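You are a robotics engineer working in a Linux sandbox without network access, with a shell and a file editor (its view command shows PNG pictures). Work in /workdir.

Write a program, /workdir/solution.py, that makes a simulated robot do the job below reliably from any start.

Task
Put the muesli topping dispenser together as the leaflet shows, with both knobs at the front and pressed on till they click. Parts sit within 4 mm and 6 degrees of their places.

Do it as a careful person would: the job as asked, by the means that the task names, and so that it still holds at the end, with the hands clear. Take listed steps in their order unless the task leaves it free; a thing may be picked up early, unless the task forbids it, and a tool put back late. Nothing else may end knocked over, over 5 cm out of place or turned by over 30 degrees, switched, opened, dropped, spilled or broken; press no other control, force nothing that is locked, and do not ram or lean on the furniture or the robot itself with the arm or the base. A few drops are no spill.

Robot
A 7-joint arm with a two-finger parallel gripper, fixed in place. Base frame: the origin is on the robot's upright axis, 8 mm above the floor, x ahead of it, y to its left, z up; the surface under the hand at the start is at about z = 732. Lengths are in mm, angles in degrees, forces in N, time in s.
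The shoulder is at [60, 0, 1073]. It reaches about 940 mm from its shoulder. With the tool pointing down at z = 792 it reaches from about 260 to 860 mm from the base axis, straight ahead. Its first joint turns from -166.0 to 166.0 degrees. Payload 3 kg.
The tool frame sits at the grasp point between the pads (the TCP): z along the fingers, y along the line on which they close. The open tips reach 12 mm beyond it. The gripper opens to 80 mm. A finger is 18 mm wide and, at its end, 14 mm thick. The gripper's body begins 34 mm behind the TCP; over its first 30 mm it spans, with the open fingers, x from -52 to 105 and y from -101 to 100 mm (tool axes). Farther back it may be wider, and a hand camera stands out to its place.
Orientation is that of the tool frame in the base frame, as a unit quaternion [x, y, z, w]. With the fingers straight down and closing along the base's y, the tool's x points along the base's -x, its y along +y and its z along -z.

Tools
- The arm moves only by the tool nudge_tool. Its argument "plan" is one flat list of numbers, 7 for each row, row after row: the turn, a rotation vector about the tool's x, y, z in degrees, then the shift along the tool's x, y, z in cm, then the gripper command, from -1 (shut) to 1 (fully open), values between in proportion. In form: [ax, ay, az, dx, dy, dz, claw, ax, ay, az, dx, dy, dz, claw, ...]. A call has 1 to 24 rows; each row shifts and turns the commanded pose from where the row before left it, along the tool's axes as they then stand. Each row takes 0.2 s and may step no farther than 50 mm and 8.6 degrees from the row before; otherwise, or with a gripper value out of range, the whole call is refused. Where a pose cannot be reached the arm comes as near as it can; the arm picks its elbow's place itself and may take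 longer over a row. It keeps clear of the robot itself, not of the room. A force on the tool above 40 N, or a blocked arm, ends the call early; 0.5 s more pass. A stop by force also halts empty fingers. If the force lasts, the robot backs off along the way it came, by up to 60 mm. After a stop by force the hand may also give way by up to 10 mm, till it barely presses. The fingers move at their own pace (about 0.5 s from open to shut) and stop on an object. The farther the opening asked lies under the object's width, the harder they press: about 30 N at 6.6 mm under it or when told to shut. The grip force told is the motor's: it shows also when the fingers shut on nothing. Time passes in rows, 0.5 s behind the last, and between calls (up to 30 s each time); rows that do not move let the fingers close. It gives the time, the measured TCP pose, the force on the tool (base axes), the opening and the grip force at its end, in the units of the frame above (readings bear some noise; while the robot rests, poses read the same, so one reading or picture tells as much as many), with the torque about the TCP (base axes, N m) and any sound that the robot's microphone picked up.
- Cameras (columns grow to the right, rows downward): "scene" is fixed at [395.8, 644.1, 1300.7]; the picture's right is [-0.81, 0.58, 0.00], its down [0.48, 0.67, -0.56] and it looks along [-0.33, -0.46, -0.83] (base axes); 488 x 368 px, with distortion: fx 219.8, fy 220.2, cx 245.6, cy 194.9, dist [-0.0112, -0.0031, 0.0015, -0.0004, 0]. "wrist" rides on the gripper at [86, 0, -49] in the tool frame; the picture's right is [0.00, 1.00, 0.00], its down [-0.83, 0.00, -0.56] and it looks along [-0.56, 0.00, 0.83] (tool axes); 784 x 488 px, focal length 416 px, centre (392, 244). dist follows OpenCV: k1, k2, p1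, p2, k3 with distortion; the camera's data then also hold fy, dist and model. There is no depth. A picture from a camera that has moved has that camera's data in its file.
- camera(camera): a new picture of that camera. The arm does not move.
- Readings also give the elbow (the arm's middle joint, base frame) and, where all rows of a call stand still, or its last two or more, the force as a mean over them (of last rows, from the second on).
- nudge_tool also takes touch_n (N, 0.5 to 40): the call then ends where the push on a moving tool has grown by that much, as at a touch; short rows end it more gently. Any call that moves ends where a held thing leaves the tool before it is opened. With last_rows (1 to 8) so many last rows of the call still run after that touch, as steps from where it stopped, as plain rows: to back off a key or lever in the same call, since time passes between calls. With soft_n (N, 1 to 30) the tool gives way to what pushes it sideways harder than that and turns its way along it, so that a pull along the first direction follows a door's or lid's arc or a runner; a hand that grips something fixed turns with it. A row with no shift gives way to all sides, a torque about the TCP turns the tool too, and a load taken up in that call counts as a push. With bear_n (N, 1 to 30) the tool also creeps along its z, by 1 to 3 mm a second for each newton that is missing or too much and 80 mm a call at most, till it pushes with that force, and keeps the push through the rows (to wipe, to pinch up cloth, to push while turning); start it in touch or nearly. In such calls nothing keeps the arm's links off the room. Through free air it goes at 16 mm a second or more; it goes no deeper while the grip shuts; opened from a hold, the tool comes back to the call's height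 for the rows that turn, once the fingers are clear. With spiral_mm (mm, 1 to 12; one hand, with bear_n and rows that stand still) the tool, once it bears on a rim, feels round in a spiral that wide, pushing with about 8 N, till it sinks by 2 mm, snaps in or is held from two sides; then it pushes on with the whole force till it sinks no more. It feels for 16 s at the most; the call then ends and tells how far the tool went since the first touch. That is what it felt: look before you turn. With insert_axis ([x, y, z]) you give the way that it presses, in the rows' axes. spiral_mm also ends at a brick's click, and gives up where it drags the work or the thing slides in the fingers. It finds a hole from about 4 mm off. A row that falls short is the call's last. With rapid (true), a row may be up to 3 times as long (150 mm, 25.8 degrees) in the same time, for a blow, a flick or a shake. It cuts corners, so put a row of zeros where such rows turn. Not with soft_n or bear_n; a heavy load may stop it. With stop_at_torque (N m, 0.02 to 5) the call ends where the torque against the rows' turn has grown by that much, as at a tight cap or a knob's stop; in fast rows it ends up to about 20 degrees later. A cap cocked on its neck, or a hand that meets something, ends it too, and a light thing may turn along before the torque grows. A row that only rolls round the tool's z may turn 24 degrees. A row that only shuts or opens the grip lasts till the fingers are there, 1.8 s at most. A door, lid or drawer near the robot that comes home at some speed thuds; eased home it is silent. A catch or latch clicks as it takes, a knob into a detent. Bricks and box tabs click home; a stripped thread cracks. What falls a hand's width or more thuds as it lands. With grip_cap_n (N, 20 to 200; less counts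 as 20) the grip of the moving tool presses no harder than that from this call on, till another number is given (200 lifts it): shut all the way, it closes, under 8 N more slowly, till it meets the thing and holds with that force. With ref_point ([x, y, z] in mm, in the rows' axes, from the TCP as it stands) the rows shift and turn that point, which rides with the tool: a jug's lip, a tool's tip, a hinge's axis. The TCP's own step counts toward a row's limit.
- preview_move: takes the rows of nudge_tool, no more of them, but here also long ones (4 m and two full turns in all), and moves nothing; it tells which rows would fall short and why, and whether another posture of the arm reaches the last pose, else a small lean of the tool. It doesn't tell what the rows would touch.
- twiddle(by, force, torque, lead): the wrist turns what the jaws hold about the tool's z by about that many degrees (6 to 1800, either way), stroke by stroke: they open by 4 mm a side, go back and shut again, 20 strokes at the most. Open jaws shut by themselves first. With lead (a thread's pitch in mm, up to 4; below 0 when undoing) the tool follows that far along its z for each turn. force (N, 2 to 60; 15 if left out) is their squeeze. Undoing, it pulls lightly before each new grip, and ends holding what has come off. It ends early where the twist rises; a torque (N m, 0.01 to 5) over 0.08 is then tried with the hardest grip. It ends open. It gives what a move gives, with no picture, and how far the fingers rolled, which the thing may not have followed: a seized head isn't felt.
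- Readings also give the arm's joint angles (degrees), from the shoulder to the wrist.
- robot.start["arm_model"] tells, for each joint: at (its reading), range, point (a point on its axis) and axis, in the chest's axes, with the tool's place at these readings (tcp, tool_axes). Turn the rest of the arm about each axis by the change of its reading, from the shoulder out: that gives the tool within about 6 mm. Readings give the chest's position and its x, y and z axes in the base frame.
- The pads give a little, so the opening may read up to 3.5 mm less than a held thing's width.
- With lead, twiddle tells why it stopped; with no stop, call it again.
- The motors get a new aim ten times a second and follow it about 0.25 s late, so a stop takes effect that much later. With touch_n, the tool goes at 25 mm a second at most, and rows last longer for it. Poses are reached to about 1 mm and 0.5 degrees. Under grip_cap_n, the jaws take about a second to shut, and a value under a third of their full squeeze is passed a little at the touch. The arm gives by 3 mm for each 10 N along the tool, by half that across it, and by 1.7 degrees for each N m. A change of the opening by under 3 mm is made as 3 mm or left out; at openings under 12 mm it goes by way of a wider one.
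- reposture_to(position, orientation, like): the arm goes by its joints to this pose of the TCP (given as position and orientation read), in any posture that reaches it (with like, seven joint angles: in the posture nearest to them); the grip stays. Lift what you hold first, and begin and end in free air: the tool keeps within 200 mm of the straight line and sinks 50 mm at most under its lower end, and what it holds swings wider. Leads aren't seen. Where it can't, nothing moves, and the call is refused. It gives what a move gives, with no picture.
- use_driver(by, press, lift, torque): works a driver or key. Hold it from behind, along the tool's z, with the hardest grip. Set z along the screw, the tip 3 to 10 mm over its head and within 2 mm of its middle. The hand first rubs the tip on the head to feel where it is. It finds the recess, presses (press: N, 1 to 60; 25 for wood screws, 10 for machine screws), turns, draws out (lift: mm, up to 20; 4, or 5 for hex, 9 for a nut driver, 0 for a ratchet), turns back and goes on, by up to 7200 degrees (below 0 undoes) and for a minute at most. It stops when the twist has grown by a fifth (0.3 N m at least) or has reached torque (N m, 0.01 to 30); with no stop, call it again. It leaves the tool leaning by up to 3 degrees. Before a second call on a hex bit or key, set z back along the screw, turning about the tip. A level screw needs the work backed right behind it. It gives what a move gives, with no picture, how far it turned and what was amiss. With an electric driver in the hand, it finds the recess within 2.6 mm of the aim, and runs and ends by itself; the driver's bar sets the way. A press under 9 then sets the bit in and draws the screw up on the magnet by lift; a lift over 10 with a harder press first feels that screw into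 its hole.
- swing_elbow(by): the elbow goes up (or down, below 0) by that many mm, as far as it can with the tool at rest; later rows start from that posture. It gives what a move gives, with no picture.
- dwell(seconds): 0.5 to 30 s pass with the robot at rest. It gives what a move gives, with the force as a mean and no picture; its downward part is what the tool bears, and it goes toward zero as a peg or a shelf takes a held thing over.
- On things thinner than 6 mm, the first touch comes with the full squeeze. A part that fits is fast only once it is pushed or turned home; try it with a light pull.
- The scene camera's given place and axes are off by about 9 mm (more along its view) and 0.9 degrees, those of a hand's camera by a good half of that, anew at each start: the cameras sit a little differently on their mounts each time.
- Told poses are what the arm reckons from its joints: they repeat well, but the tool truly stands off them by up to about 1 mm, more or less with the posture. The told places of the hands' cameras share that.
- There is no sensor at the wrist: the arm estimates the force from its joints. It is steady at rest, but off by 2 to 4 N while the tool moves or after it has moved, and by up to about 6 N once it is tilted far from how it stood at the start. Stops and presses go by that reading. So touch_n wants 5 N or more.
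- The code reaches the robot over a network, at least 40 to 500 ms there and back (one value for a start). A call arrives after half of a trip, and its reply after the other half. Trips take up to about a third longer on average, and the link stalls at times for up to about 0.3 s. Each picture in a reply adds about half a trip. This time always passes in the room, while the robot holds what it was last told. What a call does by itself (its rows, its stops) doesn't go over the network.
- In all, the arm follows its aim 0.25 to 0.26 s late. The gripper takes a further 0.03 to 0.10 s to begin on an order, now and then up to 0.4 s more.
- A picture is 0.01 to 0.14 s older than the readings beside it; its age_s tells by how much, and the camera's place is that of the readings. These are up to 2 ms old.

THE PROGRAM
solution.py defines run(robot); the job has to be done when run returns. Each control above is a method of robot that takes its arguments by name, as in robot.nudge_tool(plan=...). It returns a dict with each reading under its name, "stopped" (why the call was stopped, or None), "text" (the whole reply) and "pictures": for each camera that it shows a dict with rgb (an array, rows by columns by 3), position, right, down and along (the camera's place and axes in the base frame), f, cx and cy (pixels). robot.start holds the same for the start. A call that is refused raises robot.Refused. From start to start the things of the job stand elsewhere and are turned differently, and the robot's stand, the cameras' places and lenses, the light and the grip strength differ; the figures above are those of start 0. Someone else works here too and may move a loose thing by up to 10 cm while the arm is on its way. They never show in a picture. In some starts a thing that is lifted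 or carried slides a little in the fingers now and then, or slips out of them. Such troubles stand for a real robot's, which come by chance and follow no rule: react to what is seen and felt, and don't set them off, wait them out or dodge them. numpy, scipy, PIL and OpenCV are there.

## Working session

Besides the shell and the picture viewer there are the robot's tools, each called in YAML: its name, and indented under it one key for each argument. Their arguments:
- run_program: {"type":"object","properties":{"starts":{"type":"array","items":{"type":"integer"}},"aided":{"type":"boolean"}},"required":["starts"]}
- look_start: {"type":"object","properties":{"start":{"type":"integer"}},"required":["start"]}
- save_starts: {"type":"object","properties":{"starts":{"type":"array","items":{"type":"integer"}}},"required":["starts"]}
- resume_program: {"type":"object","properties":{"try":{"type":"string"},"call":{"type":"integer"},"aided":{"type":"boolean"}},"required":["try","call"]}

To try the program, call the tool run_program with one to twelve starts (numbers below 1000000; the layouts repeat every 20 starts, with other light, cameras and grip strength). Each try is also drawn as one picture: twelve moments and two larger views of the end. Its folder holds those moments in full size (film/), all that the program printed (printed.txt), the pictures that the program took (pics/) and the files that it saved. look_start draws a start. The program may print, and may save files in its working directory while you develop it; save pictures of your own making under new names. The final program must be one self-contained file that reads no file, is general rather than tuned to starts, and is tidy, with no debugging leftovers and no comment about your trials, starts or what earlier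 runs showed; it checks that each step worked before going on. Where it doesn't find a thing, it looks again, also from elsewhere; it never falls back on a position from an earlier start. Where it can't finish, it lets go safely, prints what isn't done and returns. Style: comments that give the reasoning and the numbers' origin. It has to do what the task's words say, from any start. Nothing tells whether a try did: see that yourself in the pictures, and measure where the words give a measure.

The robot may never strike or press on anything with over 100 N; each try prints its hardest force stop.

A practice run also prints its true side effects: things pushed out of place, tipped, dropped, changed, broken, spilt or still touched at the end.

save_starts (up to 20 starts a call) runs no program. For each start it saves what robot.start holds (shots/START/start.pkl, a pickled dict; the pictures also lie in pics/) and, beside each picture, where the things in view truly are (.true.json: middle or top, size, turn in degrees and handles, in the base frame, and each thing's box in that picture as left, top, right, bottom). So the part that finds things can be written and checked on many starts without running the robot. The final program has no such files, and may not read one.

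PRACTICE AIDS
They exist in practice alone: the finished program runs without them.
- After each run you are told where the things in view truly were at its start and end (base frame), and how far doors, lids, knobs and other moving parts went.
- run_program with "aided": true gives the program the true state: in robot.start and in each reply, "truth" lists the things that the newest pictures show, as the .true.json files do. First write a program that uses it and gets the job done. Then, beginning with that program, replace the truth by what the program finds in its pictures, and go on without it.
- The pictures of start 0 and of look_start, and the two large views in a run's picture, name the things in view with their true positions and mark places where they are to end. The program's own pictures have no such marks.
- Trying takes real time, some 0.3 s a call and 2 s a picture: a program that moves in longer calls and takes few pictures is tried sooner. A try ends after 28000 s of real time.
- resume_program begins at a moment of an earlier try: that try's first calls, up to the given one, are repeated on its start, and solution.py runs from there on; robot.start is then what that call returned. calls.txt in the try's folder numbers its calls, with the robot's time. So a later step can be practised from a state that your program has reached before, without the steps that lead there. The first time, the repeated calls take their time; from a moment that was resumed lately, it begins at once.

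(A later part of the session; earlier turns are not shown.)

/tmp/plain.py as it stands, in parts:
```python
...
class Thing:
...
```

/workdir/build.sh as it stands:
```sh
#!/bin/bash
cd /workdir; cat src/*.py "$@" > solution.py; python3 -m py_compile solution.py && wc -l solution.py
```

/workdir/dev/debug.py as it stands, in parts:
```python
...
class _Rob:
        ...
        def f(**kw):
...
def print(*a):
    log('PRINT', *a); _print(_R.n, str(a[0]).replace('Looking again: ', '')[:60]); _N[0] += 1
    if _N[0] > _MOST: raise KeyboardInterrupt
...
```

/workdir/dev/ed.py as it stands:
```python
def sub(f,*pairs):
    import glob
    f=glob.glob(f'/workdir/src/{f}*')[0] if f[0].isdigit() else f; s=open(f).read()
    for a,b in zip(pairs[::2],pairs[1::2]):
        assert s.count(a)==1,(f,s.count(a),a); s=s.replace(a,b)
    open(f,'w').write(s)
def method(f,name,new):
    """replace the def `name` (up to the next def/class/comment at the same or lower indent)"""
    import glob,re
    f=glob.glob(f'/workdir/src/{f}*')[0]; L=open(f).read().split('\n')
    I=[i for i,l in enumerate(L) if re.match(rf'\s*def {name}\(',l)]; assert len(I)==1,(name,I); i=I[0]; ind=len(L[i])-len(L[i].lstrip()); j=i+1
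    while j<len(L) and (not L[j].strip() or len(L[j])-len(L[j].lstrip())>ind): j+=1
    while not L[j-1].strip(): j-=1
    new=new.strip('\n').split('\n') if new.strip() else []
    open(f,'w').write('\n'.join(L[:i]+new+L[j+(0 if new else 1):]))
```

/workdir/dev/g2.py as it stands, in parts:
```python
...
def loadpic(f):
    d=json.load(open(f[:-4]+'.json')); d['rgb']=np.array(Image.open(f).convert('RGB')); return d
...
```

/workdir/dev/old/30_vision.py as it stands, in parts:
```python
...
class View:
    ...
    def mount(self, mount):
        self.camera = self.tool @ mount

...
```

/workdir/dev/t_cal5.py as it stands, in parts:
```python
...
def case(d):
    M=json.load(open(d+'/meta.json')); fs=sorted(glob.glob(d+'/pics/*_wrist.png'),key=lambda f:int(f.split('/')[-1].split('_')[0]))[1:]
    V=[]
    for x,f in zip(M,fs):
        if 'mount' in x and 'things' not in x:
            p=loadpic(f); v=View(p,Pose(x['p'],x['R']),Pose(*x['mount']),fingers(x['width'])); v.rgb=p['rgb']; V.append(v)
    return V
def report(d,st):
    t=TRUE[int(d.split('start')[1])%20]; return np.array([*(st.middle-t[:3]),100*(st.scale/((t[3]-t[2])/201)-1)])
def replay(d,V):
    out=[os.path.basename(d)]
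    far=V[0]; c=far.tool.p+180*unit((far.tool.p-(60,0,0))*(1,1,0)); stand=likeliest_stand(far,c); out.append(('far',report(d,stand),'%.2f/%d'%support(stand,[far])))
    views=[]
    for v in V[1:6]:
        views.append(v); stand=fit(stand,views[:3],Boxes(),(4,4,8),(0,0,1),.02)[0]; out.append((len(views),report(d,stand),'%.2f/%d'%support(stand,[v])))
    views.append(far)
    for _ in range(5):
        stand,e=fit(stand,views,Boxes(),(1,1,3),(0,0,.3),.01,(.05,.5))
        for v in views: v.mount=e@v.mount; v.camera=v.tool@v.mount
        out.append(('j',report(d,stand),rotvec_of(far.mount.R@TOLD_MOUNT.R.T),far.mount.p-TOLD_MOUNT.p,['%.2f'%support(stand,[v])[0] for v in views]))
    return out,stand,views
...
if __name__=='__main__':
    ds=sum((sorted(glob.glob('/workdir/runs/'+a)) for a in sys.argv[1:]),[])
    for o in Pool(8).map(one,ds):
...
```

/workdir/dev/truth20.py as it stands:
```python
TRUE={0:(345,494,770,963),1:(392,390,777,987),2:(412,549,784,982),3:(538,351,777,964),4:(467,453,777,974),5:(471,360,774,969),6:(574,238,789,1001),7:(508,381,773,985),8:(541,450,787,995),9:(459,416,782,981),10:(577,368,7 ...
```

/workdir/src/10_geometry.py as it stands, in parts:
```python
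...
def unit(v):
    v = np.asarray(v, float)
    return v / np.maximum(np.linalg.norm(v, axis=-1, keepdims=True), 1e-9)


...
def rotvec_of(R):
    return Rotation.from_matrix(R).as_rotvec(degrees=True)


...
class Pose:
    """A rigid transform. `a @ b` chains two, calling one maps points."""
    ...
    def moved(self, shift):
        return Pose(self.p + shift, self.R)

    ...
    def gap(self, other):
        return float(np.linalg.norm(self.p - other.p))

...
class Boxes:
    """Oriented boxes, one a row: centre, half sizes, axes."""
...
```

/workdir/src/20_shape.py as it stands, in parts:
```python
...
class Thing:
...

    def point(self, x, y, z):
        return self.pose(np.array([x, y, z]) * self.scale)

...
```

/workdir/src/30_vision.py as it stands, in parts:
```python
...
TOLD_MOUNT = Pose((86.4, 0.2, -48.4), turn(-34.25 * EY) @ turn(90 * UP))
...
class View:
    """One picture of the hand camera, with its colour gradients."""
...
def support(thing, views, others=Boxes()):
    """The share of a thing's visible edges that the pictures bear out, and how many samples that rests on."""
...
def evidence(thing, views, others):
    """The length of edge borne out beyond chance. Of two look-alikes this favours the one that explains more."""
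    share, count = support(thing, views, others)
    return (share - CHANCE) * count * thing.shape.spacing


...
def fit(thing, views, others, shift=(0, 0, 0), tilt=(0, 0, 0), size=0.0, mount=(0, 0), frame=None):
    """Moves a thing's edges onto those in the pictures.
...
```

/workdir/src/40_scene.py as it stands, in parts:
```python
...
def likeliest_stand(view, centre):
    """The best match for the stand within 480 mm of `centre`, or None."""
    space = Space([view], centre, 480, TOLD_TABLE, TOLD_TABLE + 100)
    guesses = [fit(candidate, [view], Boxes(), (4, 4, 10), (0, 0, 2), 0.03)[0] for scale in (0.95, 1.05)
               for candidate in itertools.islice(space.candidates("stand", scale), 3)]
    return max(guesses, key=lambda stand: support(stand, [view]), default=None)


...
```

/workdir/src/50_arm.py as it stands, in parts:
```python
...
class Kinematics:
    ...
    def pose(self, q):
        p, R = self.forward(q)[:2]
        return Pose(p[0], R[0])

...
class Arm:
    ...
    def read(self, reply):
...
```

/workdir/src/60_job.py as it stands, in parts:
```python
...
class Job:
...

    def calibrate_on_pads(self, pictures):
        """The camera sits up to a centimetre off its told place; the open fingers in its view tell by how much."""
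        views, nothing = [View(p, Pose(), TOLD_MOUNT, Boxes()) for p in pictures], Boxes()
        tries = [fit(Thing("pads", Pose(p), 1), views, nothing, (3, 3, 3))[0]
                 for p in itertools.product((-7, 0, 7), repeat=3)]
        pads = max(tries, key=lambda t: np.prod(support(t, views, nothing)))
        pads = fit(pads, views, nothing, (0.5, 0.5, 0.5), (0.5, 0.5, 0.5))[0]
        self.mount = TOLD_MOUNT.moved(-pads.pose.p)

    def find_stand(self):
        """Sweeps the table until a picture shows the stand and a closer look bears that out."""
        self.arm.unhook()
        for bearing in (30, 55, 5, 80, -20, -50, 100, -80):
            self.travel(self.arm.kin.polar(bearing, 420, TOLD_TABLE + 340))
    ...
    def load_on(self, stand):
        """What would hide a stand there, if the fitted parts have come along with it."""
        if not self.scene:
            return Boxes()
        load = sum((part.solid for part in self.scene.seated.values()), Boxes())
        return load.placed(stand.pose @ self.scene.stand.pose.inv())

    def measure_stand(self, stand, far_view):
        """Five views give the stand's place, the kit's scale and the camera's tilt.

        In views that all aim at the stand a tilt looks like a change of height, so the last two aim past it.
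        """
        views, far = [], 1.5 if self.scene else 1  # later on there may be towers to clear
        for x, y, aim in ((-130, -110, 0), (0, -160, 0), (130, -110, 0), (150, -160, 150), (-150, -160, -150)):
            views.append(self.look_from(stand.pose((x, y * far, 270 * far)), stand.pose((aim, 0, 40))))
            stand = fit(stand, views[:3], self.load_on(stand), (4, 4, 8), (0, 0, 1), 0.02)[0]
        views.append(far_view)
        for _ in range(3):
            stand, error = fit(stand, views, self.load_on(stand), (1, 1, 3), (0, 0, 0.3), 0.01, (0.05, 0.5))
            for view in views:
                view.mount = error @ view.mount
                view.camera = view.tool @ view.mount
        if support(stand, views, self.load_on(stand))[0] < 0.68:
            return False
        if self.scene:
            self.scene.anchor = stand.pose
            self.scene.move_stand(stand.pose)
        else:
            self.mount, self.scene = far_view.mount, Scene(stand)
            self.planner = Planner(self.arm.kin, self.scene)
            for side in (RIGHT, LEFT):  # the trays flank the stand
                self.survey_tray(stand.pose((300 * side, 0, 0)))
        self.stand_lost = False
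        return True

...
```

View /tmp/a.png

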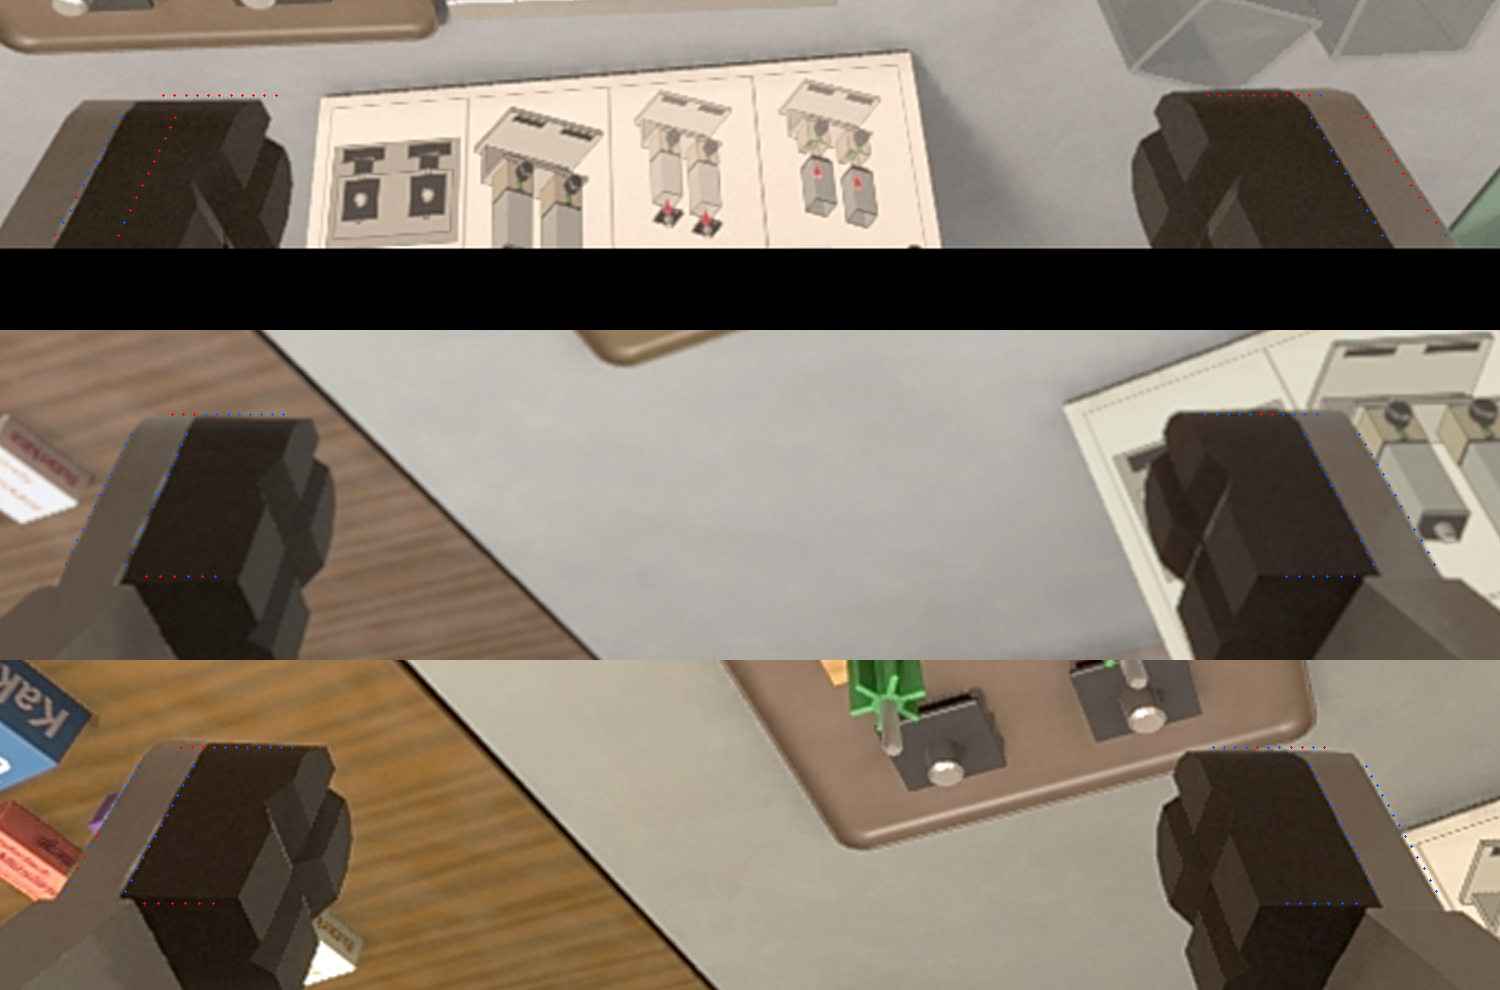

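```bash
cd /workdir && cat > dev/t_pads.py <<'E'
exec(open('/workdir/dev/g2.py').read())
import os
from multiprocessing import Pool
nothing=Boxes()
def old(views):
    tries = [fit(Thing("pads", Pose(p), 1), views, nothing, (3, 3, 3))[0] for p in itertools.product((-7, 0, 7), repeat=3)]
    pads = max(tries, key=lambda t: np.prod(support(t, views, nothing)))
    return fit(pads, views, nothing, (0.5, 0.5, 0.5), (0.5, 0.5, 0.5))[0]
def new(views):
    tries = [fit(Thing("pads", Pose(p), 1), views, nothing, (3, 3, 3))[0] for p in itertools.product(range(-12,13,6), repeat=3)]
    tries = [fit(t, views, nothing, (0.5, 0.5, 0.5), (0.5, 0.5, 0.5))[0] for t in tries]
    sc=[np.prod(support(t, views, nothing)) for t in tries]; b=tries[np.argmax(sc)]
    rival=max([s for s,t in zip(sc,tries) if t.pose.gap(b.pose)>2]); hits=sum(t.pose.gap(b.pose)<1 for t in tries)
    sh=[support(t, views, nothing)[0] for t in tries]; b2=tries[np.argmax(sh)]; rival2=max([s for s,t in zip(sh,tries) if t.pose.gap(b2.pose)>2])
    return b,rival/max(sc),hits,b2,rival2/max(sh)
def one(d):
    fs=sorted(glob.glob(d+'/pics/*_wrist.png'),key=lambda f:int(f.split('/')[-1].split('_')[0]))[:2]
    views=[View(loadpic(f),Pose(),TOLD_MOUNT,Boxes()) for f in fs]
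    a=old(views); t=time.time(); b,r,h,b2,r2=new(views)
    return '%s %s %s %.2f/%d rival %.2f hits %d | byshare %.1f rival %.2f  t%.1f'%(os.path.basename(d),-b.pose.p,'OLD OFF %.1f'%a.pose.gap(b.pose) if a.pose.gap(b.pose)>.7 else '',*support(b,views),r,h,b.pose.gap(b2.pose),r2,time.time()-t)
if __name__=='__main__':
    ds=sum((sorted(glob.glob('/workdir/'+a)) for a in sys.argv[1:]),[])
    for o in Pool(2).imap(one,ds): print(o,flush=True)
E
OMP_NUM_THREADS=1 python3 dev/t_pads.py 'runs/050_*' 'runs/049_*' 'runs/048_*'
```

```text
050_start21050 [ 2.17 -7.   -6.62]  0.84/172 rival 0.86 hits 11 | byshare 0.0 rival 0.86  t3.4
050_start22051 [-1.18 -0.97  4.11]  0.87/86 rival 0.81 hits 8 | byshare 0.0 rival 0.81  t1.9
050_start23052 [-2.09 -0.16 -1.01]  0.91/172 rival 0.79 hits 9 | byshare 0.0 rival 0.79  t3.5
050_start24053 [0.47 2.91 0.77]  0.94/172 rival 0.78 hits 10 | byshare 0.0 rival 0.78  t3.4
050_start25054 [ 2.27 -8.5   2.85]  0.89/172 rival 0.79 hits 7 | byshare 0.0 rival 0.79  t3.6
050_start26055 [-6.   -3.13 11.72] OLD OFF 4.8 0.96/128 rival 0.84 hits 5 | byshare 0.0 rival 0.84  t3.5
050_start27056 [-0.21 -3.4  -2.8 ]  0.87/172 rival 0.82 hits 7 | byshare 0.0 rival 0.82  t3.6
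050_start28057 [ 2.4   2.28 -3.16]  0.92/172 rival 0.81 hits 11 | byshare 0.0 rival 0.81  t3.5
050_start29058 [ 6.11 -3.45 -9.85]  0.94/172 rival 0.81 hits 8 | byshare 0.0 rival 0.81  t3.5
050_start30059 [ 2.38 -4.65  2.07]  0.91/172 rival 0.82 hits 10 | byshare 0.0 rival 0.82  t3.6
049_start11040 [ 0.43 -0.58 -0.04]  0.92/172 rival 0.83 hits 7 | byshare 0.0 rival 0.83  t3.5
049_start12041 [ 4.64  0.01 -3.27]  0.86/172 rival 0.83 hits 14 | byshare 0.0 rival 0.83  t3.6
049_start13042 [ 4.53 -1.52 -8.03]  0.88/172 rival 0.84 hits 7 | byshare 0.0 rival 0.84  t3.6
049_start14043 [ 5.29 -1.63  1.91]  0.88/172 rival 0.80 hits 11 | byshare 0.0 rival 0.80  t3.6
049_start15044 [ 1.42 -0.81 -8.3 ]  0.93/172 rival 0.79 hits 10 | byshare 0.0 rival 0.79  t3.5
049_start16045 [  5.18  -0.71 -12.55]  0.91/172 rival 0.80 hits 5 | byshare 0.0 rival 0.80  t3.5
049_start17046 [ 0.68  1.81 -0.48]  0.90/172 rival 0.80 hits 6 | byshare 0.0 rival 0.80  t3.5
049_start18047 [-2.22 -4.48 -5.37]  0.92/172 rival 0.86 hits 5 | byshare 0.0 rival 0.86  t3.4
049_start19048 [ 3.52 -0.29 -3.73]  0.89/172 rival 0.79 hits 8 | byshare 0.0 rival 0.79  t3.5
049_start20049 [-0.16 -4.08  2.93]  0.95/172 rival 0.84 hits 10 | byshare 0.0 rival 0.84  t3.6
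048_start10039 [ 9.61  2.35 -8.67]  0.92/172 rival 0.83 hits 8 | byshare 0.0 rival 0.83  t3.5
048_start1030 [ 1.12 -3.65 -3.71]  0.84/172 rival 0.83 hits 12 | byshare 0.0 rival 0.83  t3.4
048_start2031 [-1.09  1.08  3.63]  0.90/172 rival 0.84 hits 10 | byshare 0.0 rival 0.84  t3.6
048_start3032 [  4.81   3.48 -12.45]  0.93/172 rival 0.80 hits 9 | byshare 0.0 rival 0.80  t3.7
048_start4033 [ 3.73 -2.08 -3.03]  0.92/172 rival 0.79 hits 12 | byshare 0.0 rival 0.79  t3.7
048_start5034 [-1.34  3.37  4.26]  0.94/172 rival 0.80 hits 10 | byshare 0.0 rival 0.80  t3.5
048_start6035 [ 1.03 -4.7   7.06]  0.93/140 rival 0.86 hits 7 | byshare 0.0 rival 0.86  t3.4
048_start7036 [-8.55 -2.14  6.18]  0.94/172 rival 0.75 hits 10 | byshare 0.0 rival 0.75  t3.4
048_start8037 [-5.97  1.01  1.97]  0.92/172 rival 0.82 hits 7 | byshare 0.0 rival 0.82  t3.4
048_start9038 [ 0.58  0.68 -2.07]  0.93/172 rival 0.79 hits 8 | byshare 0.0 rival 0.79  t3.4
```

```bash
cd /workdir && python3 - <<'E'
import sys; sys.path.insert(0,'/workdir/dev')
from ed import *
method('60','calibrate_on_pads','''
    def calibrate_on_pads(self, pictures):
        """The camera sits up to 15 mm off its told place; the open fingers in its view tell by how much.

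        Their parallel edges, 5 mm apart, make false matches, so the fit starts from a grid of guesses.
        """
        views, nothing = [View(p, Pose(), TOLD_MOUNT, Boxes()) for p in pictures], Boxes()
        tries = [Thing("pads", Pose(p), 1) for p in itertools.product(range(-15, 16, 6), repeat=3)]
        for mm, degrees in ((3, 0), (0.5, 0.5)):
            tries = [fit(pads, views, nothing, [mm] * 3, [degrees] * 3)[0] for pads in tries]
        best = max(tries, key=lambda pads: evidence(pads, views, nothing))
        self.mount = TOLD_MOUNT.moved(-best.pose.p)
''')
sub('60','''            stand = fit(stand, views[:3], self.load_on(stand), (4, 4, 8), (0, 0, 1), 0.02)[0]
        views.append(far_view)
''','''            if not aim:  # one picture leaves open whether the stand is small and near or large and far
                guesses = [stand.enlarged(factor, views[-2].camera.p) for factor in np.linspace(0.9, 1.1, 11)]
                fits = [fit(g, views[1:], self.load_on(g), (4, 4, 4), (0, 0, 1), 0.01)[0] for g in guesses]
                stand = max(fits, key=lambda guess: support(guess, views[1:], self.load_on(guess)))
''','''views, far = [], 1.5''','''views, far = [far_view], 1.5''')
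sub('20','''    def point(self, x, y, z):
''','''    def enlarged(self, factor, eye):
        """A larger one of its kind that looks the same from the eye."""
        return Thing(self.kind, Pose(eye + factor * (self.pose.p - eye), self.pose.R), factor * self.scale)

    def point(self, x, y, z):
''')
E
cat > dev/t_cal6.py <<'E'
exec(open('/workdir/dev/t_cal5.py').read().split("def replay")[0])
class Done(Exception): pass
def one(d):
    V0=case(d); fs=sorted(glob.glob(d+'/pics/*_wrist.png'),key=lambda f:int(f.split('/')[-1].split('_')[0]))[:2]; out=[]
    if len(V0)<6: return out
    J=Job.__new__(Job); J.calibrate_on_pads([loadpic(f) for f in fs]); m=J.mount
    for i in range(len(V0)-5):
      if V0[i].tool.p[2]>1060>V0[i+1].tool.p[2]:
        for k in (1,):
            V=[copy.copy(v) for v in V0[i:i+6]]
            for v in V: v.mount=m; v.camera=v.tool@m
            far=V[0]; it=iter(V[1:]); J.scene=None; J.look_from=lambda *a:next(it); J.survey_tray=lambda *a:0; J.arm=type('A',(),dict(kin=None))
            stand=likeliest_stand(far,far.tool.p+180*unit((far.tool.p-(60,0,0))*(1,1,0))).enlarged(k,far.camera.p); t=time.time()
            ok=J.measure_stand(stand,far); st=J.scene and J.scene.stand
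            out.append((os.path.basename(d),report(d,stand),ok and report(d,st),ok and ' '.join('%.2f'%support(st,[v])[0] for v in V),rotvec_of(J.mount.R@TOLD_MOUNT.R.T),'%.1f'%(time.time()-t)))
    return out
if __name__=='__main__':
    ds=sum((sorted(glob.glob('/workdir/runs/'+a)) for a in sys.argv[1:]),[])
    for o in Pool(2).imap(one,ds):
        for l in o: print(*l,flush=True)
E
OMP_NUM_THREADS=1 python3 dev/t_cal6.py '050_*' '057_*'
```

```text
050_start21050 [-1.84 -6.75  6.7  -1.7 ] [-0.61 -1.21  1.65 -0.3 ] 0.75 0.81 0.80 0.81 0.80 0.79 [-0.53  0.11 -0.22] 1.1
050_start23052 [ -8.32 -16.22  24.82  -7.79] [-0.82 -0.62  0.37 -0.45] 0.87 0.85 0.83 0.88 0.86 0.87 [-0.66 -0.09 -0.15] 1.1
050_start24053 [ 0.36 -2.57 -1.85  0.99] [-0.04 -0.04  0.04  0.16] 0.82 0.89 0.90 0.92 0.89 0.91 [-0.15 -0.02 -0.31] 1.2
050_start25054 [ 0.67 -7.06 10.53 -2.42] [-0.45  0.17  0.64  0.03] 0.87 0.89 0.88 0.90 0.89 0.90 [ 0.14  0.42 -0.19] 1.2
050_start26055 [ 1.29  2.54 -4.33  1.39] [-0.14 -0.24  0.9   0.07] 0.85 0.88 0.88 0.89 0.89 0.92 [-0.11 -0.3   0.71] 1.2
050_start27056 [-1.55  0.69  0.93  0.42] [-0.5   0.24 -0.36  0.44] 0.66 0.84 0.80 0.80 0.83 0.84 [ 0.41 -0.18 -0.22] 1.2
050_start28057 [-2.02 -1.42  1.29 -0.59] [ 0.26 -0.35  1.01 -0.28] 0.89 0.90 0.92 0.89 0.87 0.89 [-0.04 -0.33  0.25] 1.3
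050_start29058 [-2.12  2.93 -8.18  2.32] [-0.53 -0.33  0.76  0.13] 0.89 0.88 0.84 0.91 0.90 0.89 [-0.34 -0.58 -0.14] 1.2
050_start30059 [ 2.12 -0.41 -3.41  1.19] [-0.77 -0.95  0.95  0.01] 0.88 0.87 0.85 0.90 0.89 0.91 [-0.33  0.08  0.05] 1.3
057_start22051 [  1.8   19.51 -21.8    6.31] [-0.73 -0.02  0.48 -0.06] 0.83 0.88 0.92 0.89 0.85 0.89 [ 0.07 -0.43 -0.01] 1.2
057_start600020 [-2.63 -5.02  5.51 -1.17] [ 0.38 -0.57  0.15 -0.03] 0.81 0.88 0.85 0.87 0.80 0.87 [0.13 0.02 0.55] 1.1
057_start600040 [-4.24 -7.05  3.64 -1.13] [0.78 0.8  0.26 0.27] 0.83 0.90 0.93 0.90 0.85 0.88 [-0.14 -0.77  0.37] 1.2
057_start600040 [-4.62 -8.97  9.28 -2.73] [0.66 0.54 0.19 0.28] 0.87 0.89 0.91 0.91 0.89 0.89 [-0.21 -0.63  0.52] 1.2
057_start600091 [ 1.76 -5.79  5.99 -1.73] [-0.53 -0.24  0.34 -0.09] 0.83 0.85 0.87 0.88 0.84 0.90 [-0.14  0.18 -0.5 ] 1.1
057_start600191 [-0.82 -6.83  4.26 -1.87] [-0.15 -0.33  0.57 -0.32] 0.83 0.86 0.88 0.86 0.86 0.85 [-0.48 -0.06  0.26] 1.2
057_start600291 [ 1.39  0.69  4.06 -0.34] [ 0.31 -1.26 -0.03 -0.25] 0.86 0.90 0.85 0.89 0.88 0.87 [ 0.26  0.65 -0.14] 1.2
057_start600291 [-3.09 -1.65  5.29 -1.3 ] [ 0.49 -1.61  0.16 -0.27] 0.78 0.87 0.82 0.87 0.89 0.87 [ 0.35  0.66 -0.01] 1.2
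057_start600371 [-0.59 -3.21  5.58 -1.16] [-0.44 -0.17  0.35 -0.07] 0.88 0.88 0.92 0.91 0.88 0.91 [ 0.33  0.09 -0.36] 1.3
```

```bash
cd /workdir && ./build.sh dev/debug.py
```

```text
2042 solution.py
```

run_program:
  starts: [600060,600040,600091,600371,31060,32061,33062,34063]

```text
start 600060: the program ran to its end; ended at 784 s after 454 calls; force stops 0; side effects: none; picture: runs/058_start600060/film.png
truly, at the start (base frame, mm): cream chute middle [41.0, 653.0, 771.0], turned -144.0 degrees; green paddle wheel middle [545.0, 323.0, 781.0], turned -34.0 degrees; clear hopper middle [78.0, 760.0, 791.0], turned -39.0 degrees; hopper lid middle [594.0, 401.0, 751.0], turned -34.0 degrees; cream chute middle [118.0, 593.0, 771.0], turned -165.0 degrees; green paddle wheel middle [628.0, 268.0, 781.0], turned -34.0 degrees; clear hopper middle [137.0, 696.0, 791.0], turned 63.0 degrees; hopper lid middle [681.0, 343.0, 751.0], turned -34.0 degrees; black knob middle [492.0, 248.0, 747.0], turned 146.0 degrees; black knob middle [579.0, 190.0, 747.0], turned 146.0 degrees
truly, at the end (base frame, mm): cream chute middle [309.0, 530.0, 821.0], turned 144.0 degrees; green paddle wheel middle [304.0, 523.0, 829.0], turned 144.0 degrees; clear hopper middle [309.0, 530.0, 902.0], turned -37.0 degrees; hopper lid middle [309.0, 531.0, 963.0], turned -37.0 degrees; cream chute middle [389.0, 470.0, 821.0], turned 143.0 degrees; green paddle wheel middle [383.0, 463.0, 829.0], turned 144.0 degrees; clear hopper middle [389.0, 470.0, 902.0], turned 53.0 degrees; hopper lid middle [389.0, 469.0, 963.0], turned -37.0 degrees; black knob middle [283.0, 494.0, 829.0], turned -36.0 degrees; black knob middle [361.0, 434.0, 829.0], turned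 -36.0 degrees; dispenser stand middle [346.0, 495.0, 770.0], turned -37.0 degrees
96 stopped in row 4: the held thing left the tool; the commande
97 the chute has slipped out.
274 something has been moved.
454 The dispenser is assembled and both knobs have clicked.

start 600040: the program ran to its end; ended at 673 s after 408 calls; force stops 0; side effects: none; picture: runs/058_start600040/film.png
truly, at the start (base frame, mm): cream chute middle [41.0, 653.0, 771.0], turned -144.0 degrees; green paddle wheel middle [545.0, 323.0, 781.0], turned -34.0 degrees; clear hopper middle [77.0, 760.0, 791.0], turned -39.0 degrees; hopper lid middle [594.0, 401.0, 751.0], turned -34.0 degrees; cream chute middle [118.0, 593.0, 771.0], turned -165.0 degrees; green paddle wheel middle [628.0, 268.0, 781.0], turned -34.0 degrees; clear hopper middle [137.0, 696.0, 791.0], turned 63.0 degrees; hopper lid middle [681.0, 343.0, 751.0], turned -34.0 degrees; black knob middle [491.0, 248.0, 747.0], turned 146.0 degrees; black knob middle [578.0, 190.0, 747.0], turned 146.0 degrees
truly, at the end (base frame, mm): cream chute middle [308.0, 529.0, 821.0], turned -36.0 degrees; green paddle wheel middle [304.0, 522.0, 829.0], turned 144.0 degrees; clear hopper middle [308.0, 530.0, 902.0], turned -36.0 degrees; hopper lid middle [308.0, 531.0, 963.0], turned -36.0 degrees; cream chute middle [389.0, 470.0, 821.0], turned 144.0 degrees; green paddle wheel middle [384.0, 463.0, 829.0], turned 144.0 degrees; clear hopper middle [389.0, 471.0, 902.0], turned 54.0 degrees; hopper lid middle [389.0, 472.0, 963.0], turned -36.0 degrees; black knob middle [283.0, 493.0, 829.0], turned -36.0 degrees; black knob middle [363.0, 434.0, 829.0], turned -36.0 degrees; dispenser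 stand middle [346.0, 495.0, 770.0], turned -36.0 degrees
408 The dispenser is assembled and both knobs have clicked.

start 600091: the program ran to its end; ended at 788 s after 448 calls; force stops 0; side effects: none; picture: runs/058_start600091/film.png
truly, at the start (base frame, mm): cream chute middle [15.0, 736.0, 788.0], turned -76.0 degrees; green paddle wheel middle [546.0, 448.0, 798.0], turned -37.0 degrees; clear hopper middle [49.0, 833.0, 808.0], turned -30.0 degrees; hopper lid middle [602.0, 523.0, 768.0], turned -37.0 degrees; cream chute middle [85.0, 674.0, 788.0], turned -30.0 degrees; green paddle wheel middle [627.0, 387.0, 798.0], turned -37.0 degrees; clear hopper middle [132.0, 726.0, 808.0], turned -16.0 degrees; hopper lid middle [683.0, 463.0, 768.0], turned -37.0 degrees; black knob middle [490.0, 372.0, 764.0], turned 143.0 degrees; black knob middle [571.0, 312.0, 764.0], turned 143.0 degrees
truly, at the end (base frame, mm): cream chute middle [286.0, 638.0, 839.0], turned -34.0 degrees; green paddle wheel middle [282.0, 631.0, 846.0], turned 146.0 degrees; clear hopper middle [287.0, 638.0, 920.0], turned -34.0 degrees; hopper lid middle [288.0, 639.0, 983.0], turned -34.0 degrees; cream chute middle [370.0, 581.0, 839.0], turned -34.0 degrees; green paddle wheel middle [366.0, 574.0, 846.0], turned 146.0 degrees; clear hopper middle [371.0, 581.0, 920.0], turned -34.0 degrees; hopper lid middle [371.0, 581.0, 983.0], turned -34.0 degrees; black knob middle [262.0, 601.0, 846.0], turned -34.0 degrees; black knob middle [346.0, 545.0, 846.0], turned -34.0 degrees; dispenser stand middle [325.0, 606.0, 787.0], turned -34.0 degrees; chute tray middle [67.0, 754.0, 755.0], turned -30.0 degrees
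394 something has been moved.
448 The dispenser is assembled and both knobs have clicked.

start 600371: the program ran to its end; ended at 851 s after 479 calls; force stops 0; side effects: none; picture: runs/058_start600371/film.png
truly, at the start (base frame, mm): cream chute middle [15.0, 736.0, 788.0], turned -76.0 degrees; green paddle wheel middle [546.0, 448.0, 798.0], turned -37.0 degrees; clear hopper middle [49.0, 833.0, 808.0], turned -30.0 degrees; hopper lid middle [602.0, 523.0, 768.0], turned -37.0 degrees; cream chute middle [85.0, 674.0, 788.0], turned -30.0 degrees; green paddle wheel middle [627.0, 387.0, 798.0], turned -37.0 degrees; clear hopper middle [132.0, 726.0, 808.0], turned -16.0 degrees; hopper lid middle [683.0, 463.0, 768.0], turned -37.0 degrees; black knob middle [490.0, 372.0, 764.0], turned 143.0 degrees; black knob middle [571.0, 312.0, 764.0], turned 143.0 degrees
truly, at the end (base frame, mm): cream chute middle [286.0, 639.0, 839.0], turned 146.0 degrees; green paddle wheel middle [283.0, 634.0, 846.0], turned 146.0 degrees; clear hopper middle [286.0, 639.0, 920.0], turned -35.0 degrees; hopper lid middle [371.0, 582.0, 983.0], turned -34.0 degrees; cream chute middle [370.0, 582.0, 839.0], turned -34.0 degrees; green paddle wheel middle [365.0, 576.0, 846.0], turned 145.0 degrees; clear hopper middle [370.0, 582.0, 920.0], turned -124.0 degrees; hopper lid middle [285.0, 639.0, 983.0], turned -35.0 degrees; black knob middle [262.0, 604.0, 846.0], turned -34.0 degrees; black knob middle [344.0, 546.0, 846.0], turned -35.0 degrees; dispenser stand middle [325.0, 606.0, 787.0], turned -34.0 degrees; chute tray middle [67.0, 754.0, 755.0], turned -30.0 degrees
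103 stopped in row 1: the held thing left the tool; the commande
104 the chute has slipped out.
349 stopped in row 1: the held thing left the tool; the commande
350 the hopper has slipped out.
479 The dispenser is assembled and both knobs have clicked.

start 31060: the program ran to its end; ended at 747 s after 425 calls; force stops 0; side effects: none; picture: runs/058_start31060/film.png
truly, at the start (base frame, mm): cream chute middle [41.0, 653.0, 771.0], turned -144.0 degrees; green paddle wheel middle [545.0, 323.0, 781.0], turned -34.0 degrees; clear hopper middle [77.0, 760.0, 791.0], turned -39.0 degrees; hopper lid middle [594.0, 401.0, 751.0], turned -34.0 degrees; cream chute middle [118.0, 593.0, 771.0], turned -165.0 degrees; green paddle wheel middle [628.0, 268.0, 781.0], turned -34.0 degrees; clear hopper middle [137.0, 696.0, 791.0], turned 63.0 degrees; hopper lid middle [681.0, 343.0, 751.0], turned -34.0 degrees; black knob middle [491.0, 248.0, 747.0], turned 146.0 degrees; black knob middle [578.0, 190.0, 747.0], turned 146.0 degrees; dispenser stand middle [345.0, 494.0, 770.0], turned -36.0 degrees; wheel rest middle [586.0, 295.0, 744.0], turned -34.0 degrees
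truly, at the end (base frame, mm): cream chute middle [308.0, 528.0, 821.0], turned -36.0 degrees; green paddle wheel middle [304.0, 522.0, 829.0], turned 144.0 degrees; clear hopper middle [307.0, 529.0, 902.0], turned -36.0 degrees; hopper lid middle [307.0, 530.0, 963.0], turned -36.0 degrees; cream chute middle [389.0, 469.0, 821.0], turned 144.0 degrees; green paddle wheel middle [383.0, 463.0, 829.0], turned 144.0 degrees; clear hopper middle [388.0, 470.0, 902.0], turned 54.0 degrees; hopper lid middle [389.0, 469.0, 963.0], turned -36.0 degrees; black knob middle [283.0, 493.0, 829.0], turned -36.0 degrees; black knob middle [362.0, 434.0, 829.0], turned -36.0 degrees; dispenser stand middle [345.0, 494.0, 770.0], turned -36.0 degrees
377 something has been moved.
425 The dispenser is assembled and both knobs have clicked.

start 32061: the program ran to its end; ended at 705 s after 403 calls; force stops 0; side effects: none; picture: runs/058_start32061/film.png
truly, at the start (base frame, mm): cream chute middle [111.0, 594.0, 777.0], turned 23.0 degrees; green paddle wheel middle [522.0, 142.0, 781.0], turned -23.0 degrees; clear hopper middle [174.0, 660.0, 799.0], turned -41.0 degrees; hopper lid middle [592.0, 282.0, 755.0], turned -45.0 degrees; cream chute middle [165.0, 505.0, 777.0], turned 138.0 degrees; green paddle wheel middle [605.0, 141.0, 788.0], turned -45.0 degrees; clear hopper middle [220.0, 567.0, 799.0], turned -147.0 degrees; hopper lid middle [668.0, 204.0, 755.0], turned -45.0 degrees; black knob middle [464.0, 155.0, 751.0], turned 135.0 degrees; black knob middle [541.0, 78.0, 751.0], turned 135.0 degrees; wheel rest middle [566.0, 180.0, 748.0], turned -45.0 degrees; wheel tray middle [566.0, 180.0, 741.0], turned -45.0 degrees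; dispenser stand middle [392.0, 389.0, 777.0], turned -47.0 degrees
truly, at the end (base frame, mm): cream chute middle [358.0, 434.0, 832.0], turned 133.0 degrees; green paddle wheel middle [351.0, 427.0, 840.0], turned 133.0 degrees; clear hopper middle [359.0, 435.0, 920.0], turned -47.0 degrees; hopper lid middle [359.0, 434.0, 987.0], turned 43.0 degrees; cream chute middle [433.0, 354.0, 832.0], turned 133.0 degrees; green paddle wheel middle [427.0, 348.0, 840.0], turned 132.0 degrees; clear hopper middle [433.0, 355.0, 920.0], turned -137.0 degrees; hopper lid middle [434.0, 355.0, 987.0], turned -47.0 degrees; black knob middle [323.0, 400.0, 840.0], turned -47.0 degrees; black knob middle [398.0, 322.0, 840.0], turned -48.0 degrees; dispenser stand middle [392.0, 390.0, 777.0], turned -47.0 degrees; chute tray middle [183.0, 578.0, 741.0], turned -41.0 degrees
403 The dispenser is assembled and both knobs have clicked.

start 33062: the program ran to its end; ended at 652 s after 413 calls; force stops 0; side effects: none; picture: runs/058_start33062/film.png
truly, at the start (base frame, mm): cream chute middle [77.0, 725.0, 785.0], turned -86.0 degrees; green paddle wheel middle [624.0, 379.0, 796.0], turned -45.0 degrees; clear hopper middle [159.0, 775.0, 806.0], turned -56.0 degrees; hopper lid middle [687.0, 446.0, 765.0], turned -45.0 degrees; cream chute middle [187.0, 660.0, 785.0], turned 157.0 degrees; green paddle wheel middle [696.0, 307.0, 796.0], turned -45.0 degrees; clear hopper middle [248.0, 737.0, 806.0], turned -33.0 degrees; hopper lid middle [763.0, 371.0, 765.0], turned -45.0 degrees; black knob middle [557.0, 315.0, 761.0], turned 135.0 degrees; black knob middle [633.0, 239.0, 761.0], turned 135.0 degrees; chute tray middle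 [167.0, 720.0, 752.0], turned -33.0 degrees
truly, at the end (base frame, mm): cream chute middle [375.0, 586.0, 836.0], turned -36.0 degrees; green paddle wheel middle [371.0, 580.0, 844.0], turned 144.0 degrees; clear hopper middle [375.0, 586.0, 919.0], turned -127.0 degrees; hopper lid middle [376.0, 586.0, 982.0], turned -37.0 degrees; cream chute middle [457.0, 526.0, 836.0], turned 143.0 degrees; green paddle wheel middle [452.0, 519.0, 844.0], turned 143.0 degrees; clear hopper middle [457.0, 526.0, 919.0], turned -37.0 degrees; hopper lid middle [457.0, 527.0, 982.0], turned -37.0 degrees; black knob middle [350.0, 550.0, 844.0], turned -36.0 degrees; black knob middle [430.0, 490.0, 844.0], turned -37.0 degrees; dispenser stand middle [413.0, 552.0, 784.0], turned -37.0 degrees; chute tray middle [167.0, 720.0, 752.0], turned -33.0 degrees
413 The dispenser is assembled and both knobs have clicked.

start 34063: the program ran to its end; ended at 724 s after 414 calls; force stops 0; side effects: none; picture: runs/058_start34063/film.png
truly, at the start (base frame, mm): cream chute middle [308.0, 558.0, 778.0], turned 137.0 degrees; green paddle wheel middle [632.0, 130.0, 782.0], turned -50.0 degrees; clear hopper middle [386.0, 615.0, 797.0], turned -129.0 degrees; hopper lid middle [754.0, 204.0, 758.0], turned -54.0 degrees; cream chute middle [374.0, 496.0, 778.0], turned -147.0 degrees; green paddle wheel middle [745.0, 67.0, 788.0], turned -54.0 degrees; clear hopper middle [417.0, 547.0, 797.0], turned -48.0 degrees; hopper lid middle [821.0, 114.0, 758.0], turned -54.0 degrees; black knob middle [611.0, 99.0, 754.0], turned 126.0 degrees; black knob middle [678.0, 9.0, 754.0], turned 126.0 degrees; dispenser stand middle [537.0, 350.0, 777.0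], turned -50.0 degrees; chute tray middle [334.0, 555.0, 746.0], turned -48.0 degrees
truly, at the end (base frame, mm): cream chute middle [511.0, 392.0, 826.0], turned 130.0 degrees; green paddle wheel middle [506.0, 387.0, 833.0], turned 130.0 degrees; clear hopper middle [512.0, 392.0, 904.0], turned -140.0 degrees; hopper lid middle [513.0, 392.0, 964.0], turned 40.0 degrees; cream chute middle [573.0, 318.0, 826.0], turned 130.0 degrees; green paddle wheel middle [567.0, 313.0, 833.0], turned 130.0 degrees; clear hopper middle [573.0, 318.0, 904.0], turned -140.0 degrees; hopper lid middle [573.0, 318.0, 964.0], turned -50.0 degrees; black knob middle [479.0, 365.0, 833.0], turned -50.0 degrees; black knob middle [540.0, 291.0, 833.0], turned -50.0 degrees; dispenser stand middle [538.0, 351.0, 777.0], turned -50.0 degrees; chute tray middle [334.0, 555.0, 746.0], turned -48.0 degrees
111 stopped in row 4: the held thing left the tool; the commande
112 the wheel has slipped out.
414 The dispenser is assembled and both knobs have clicked.
```

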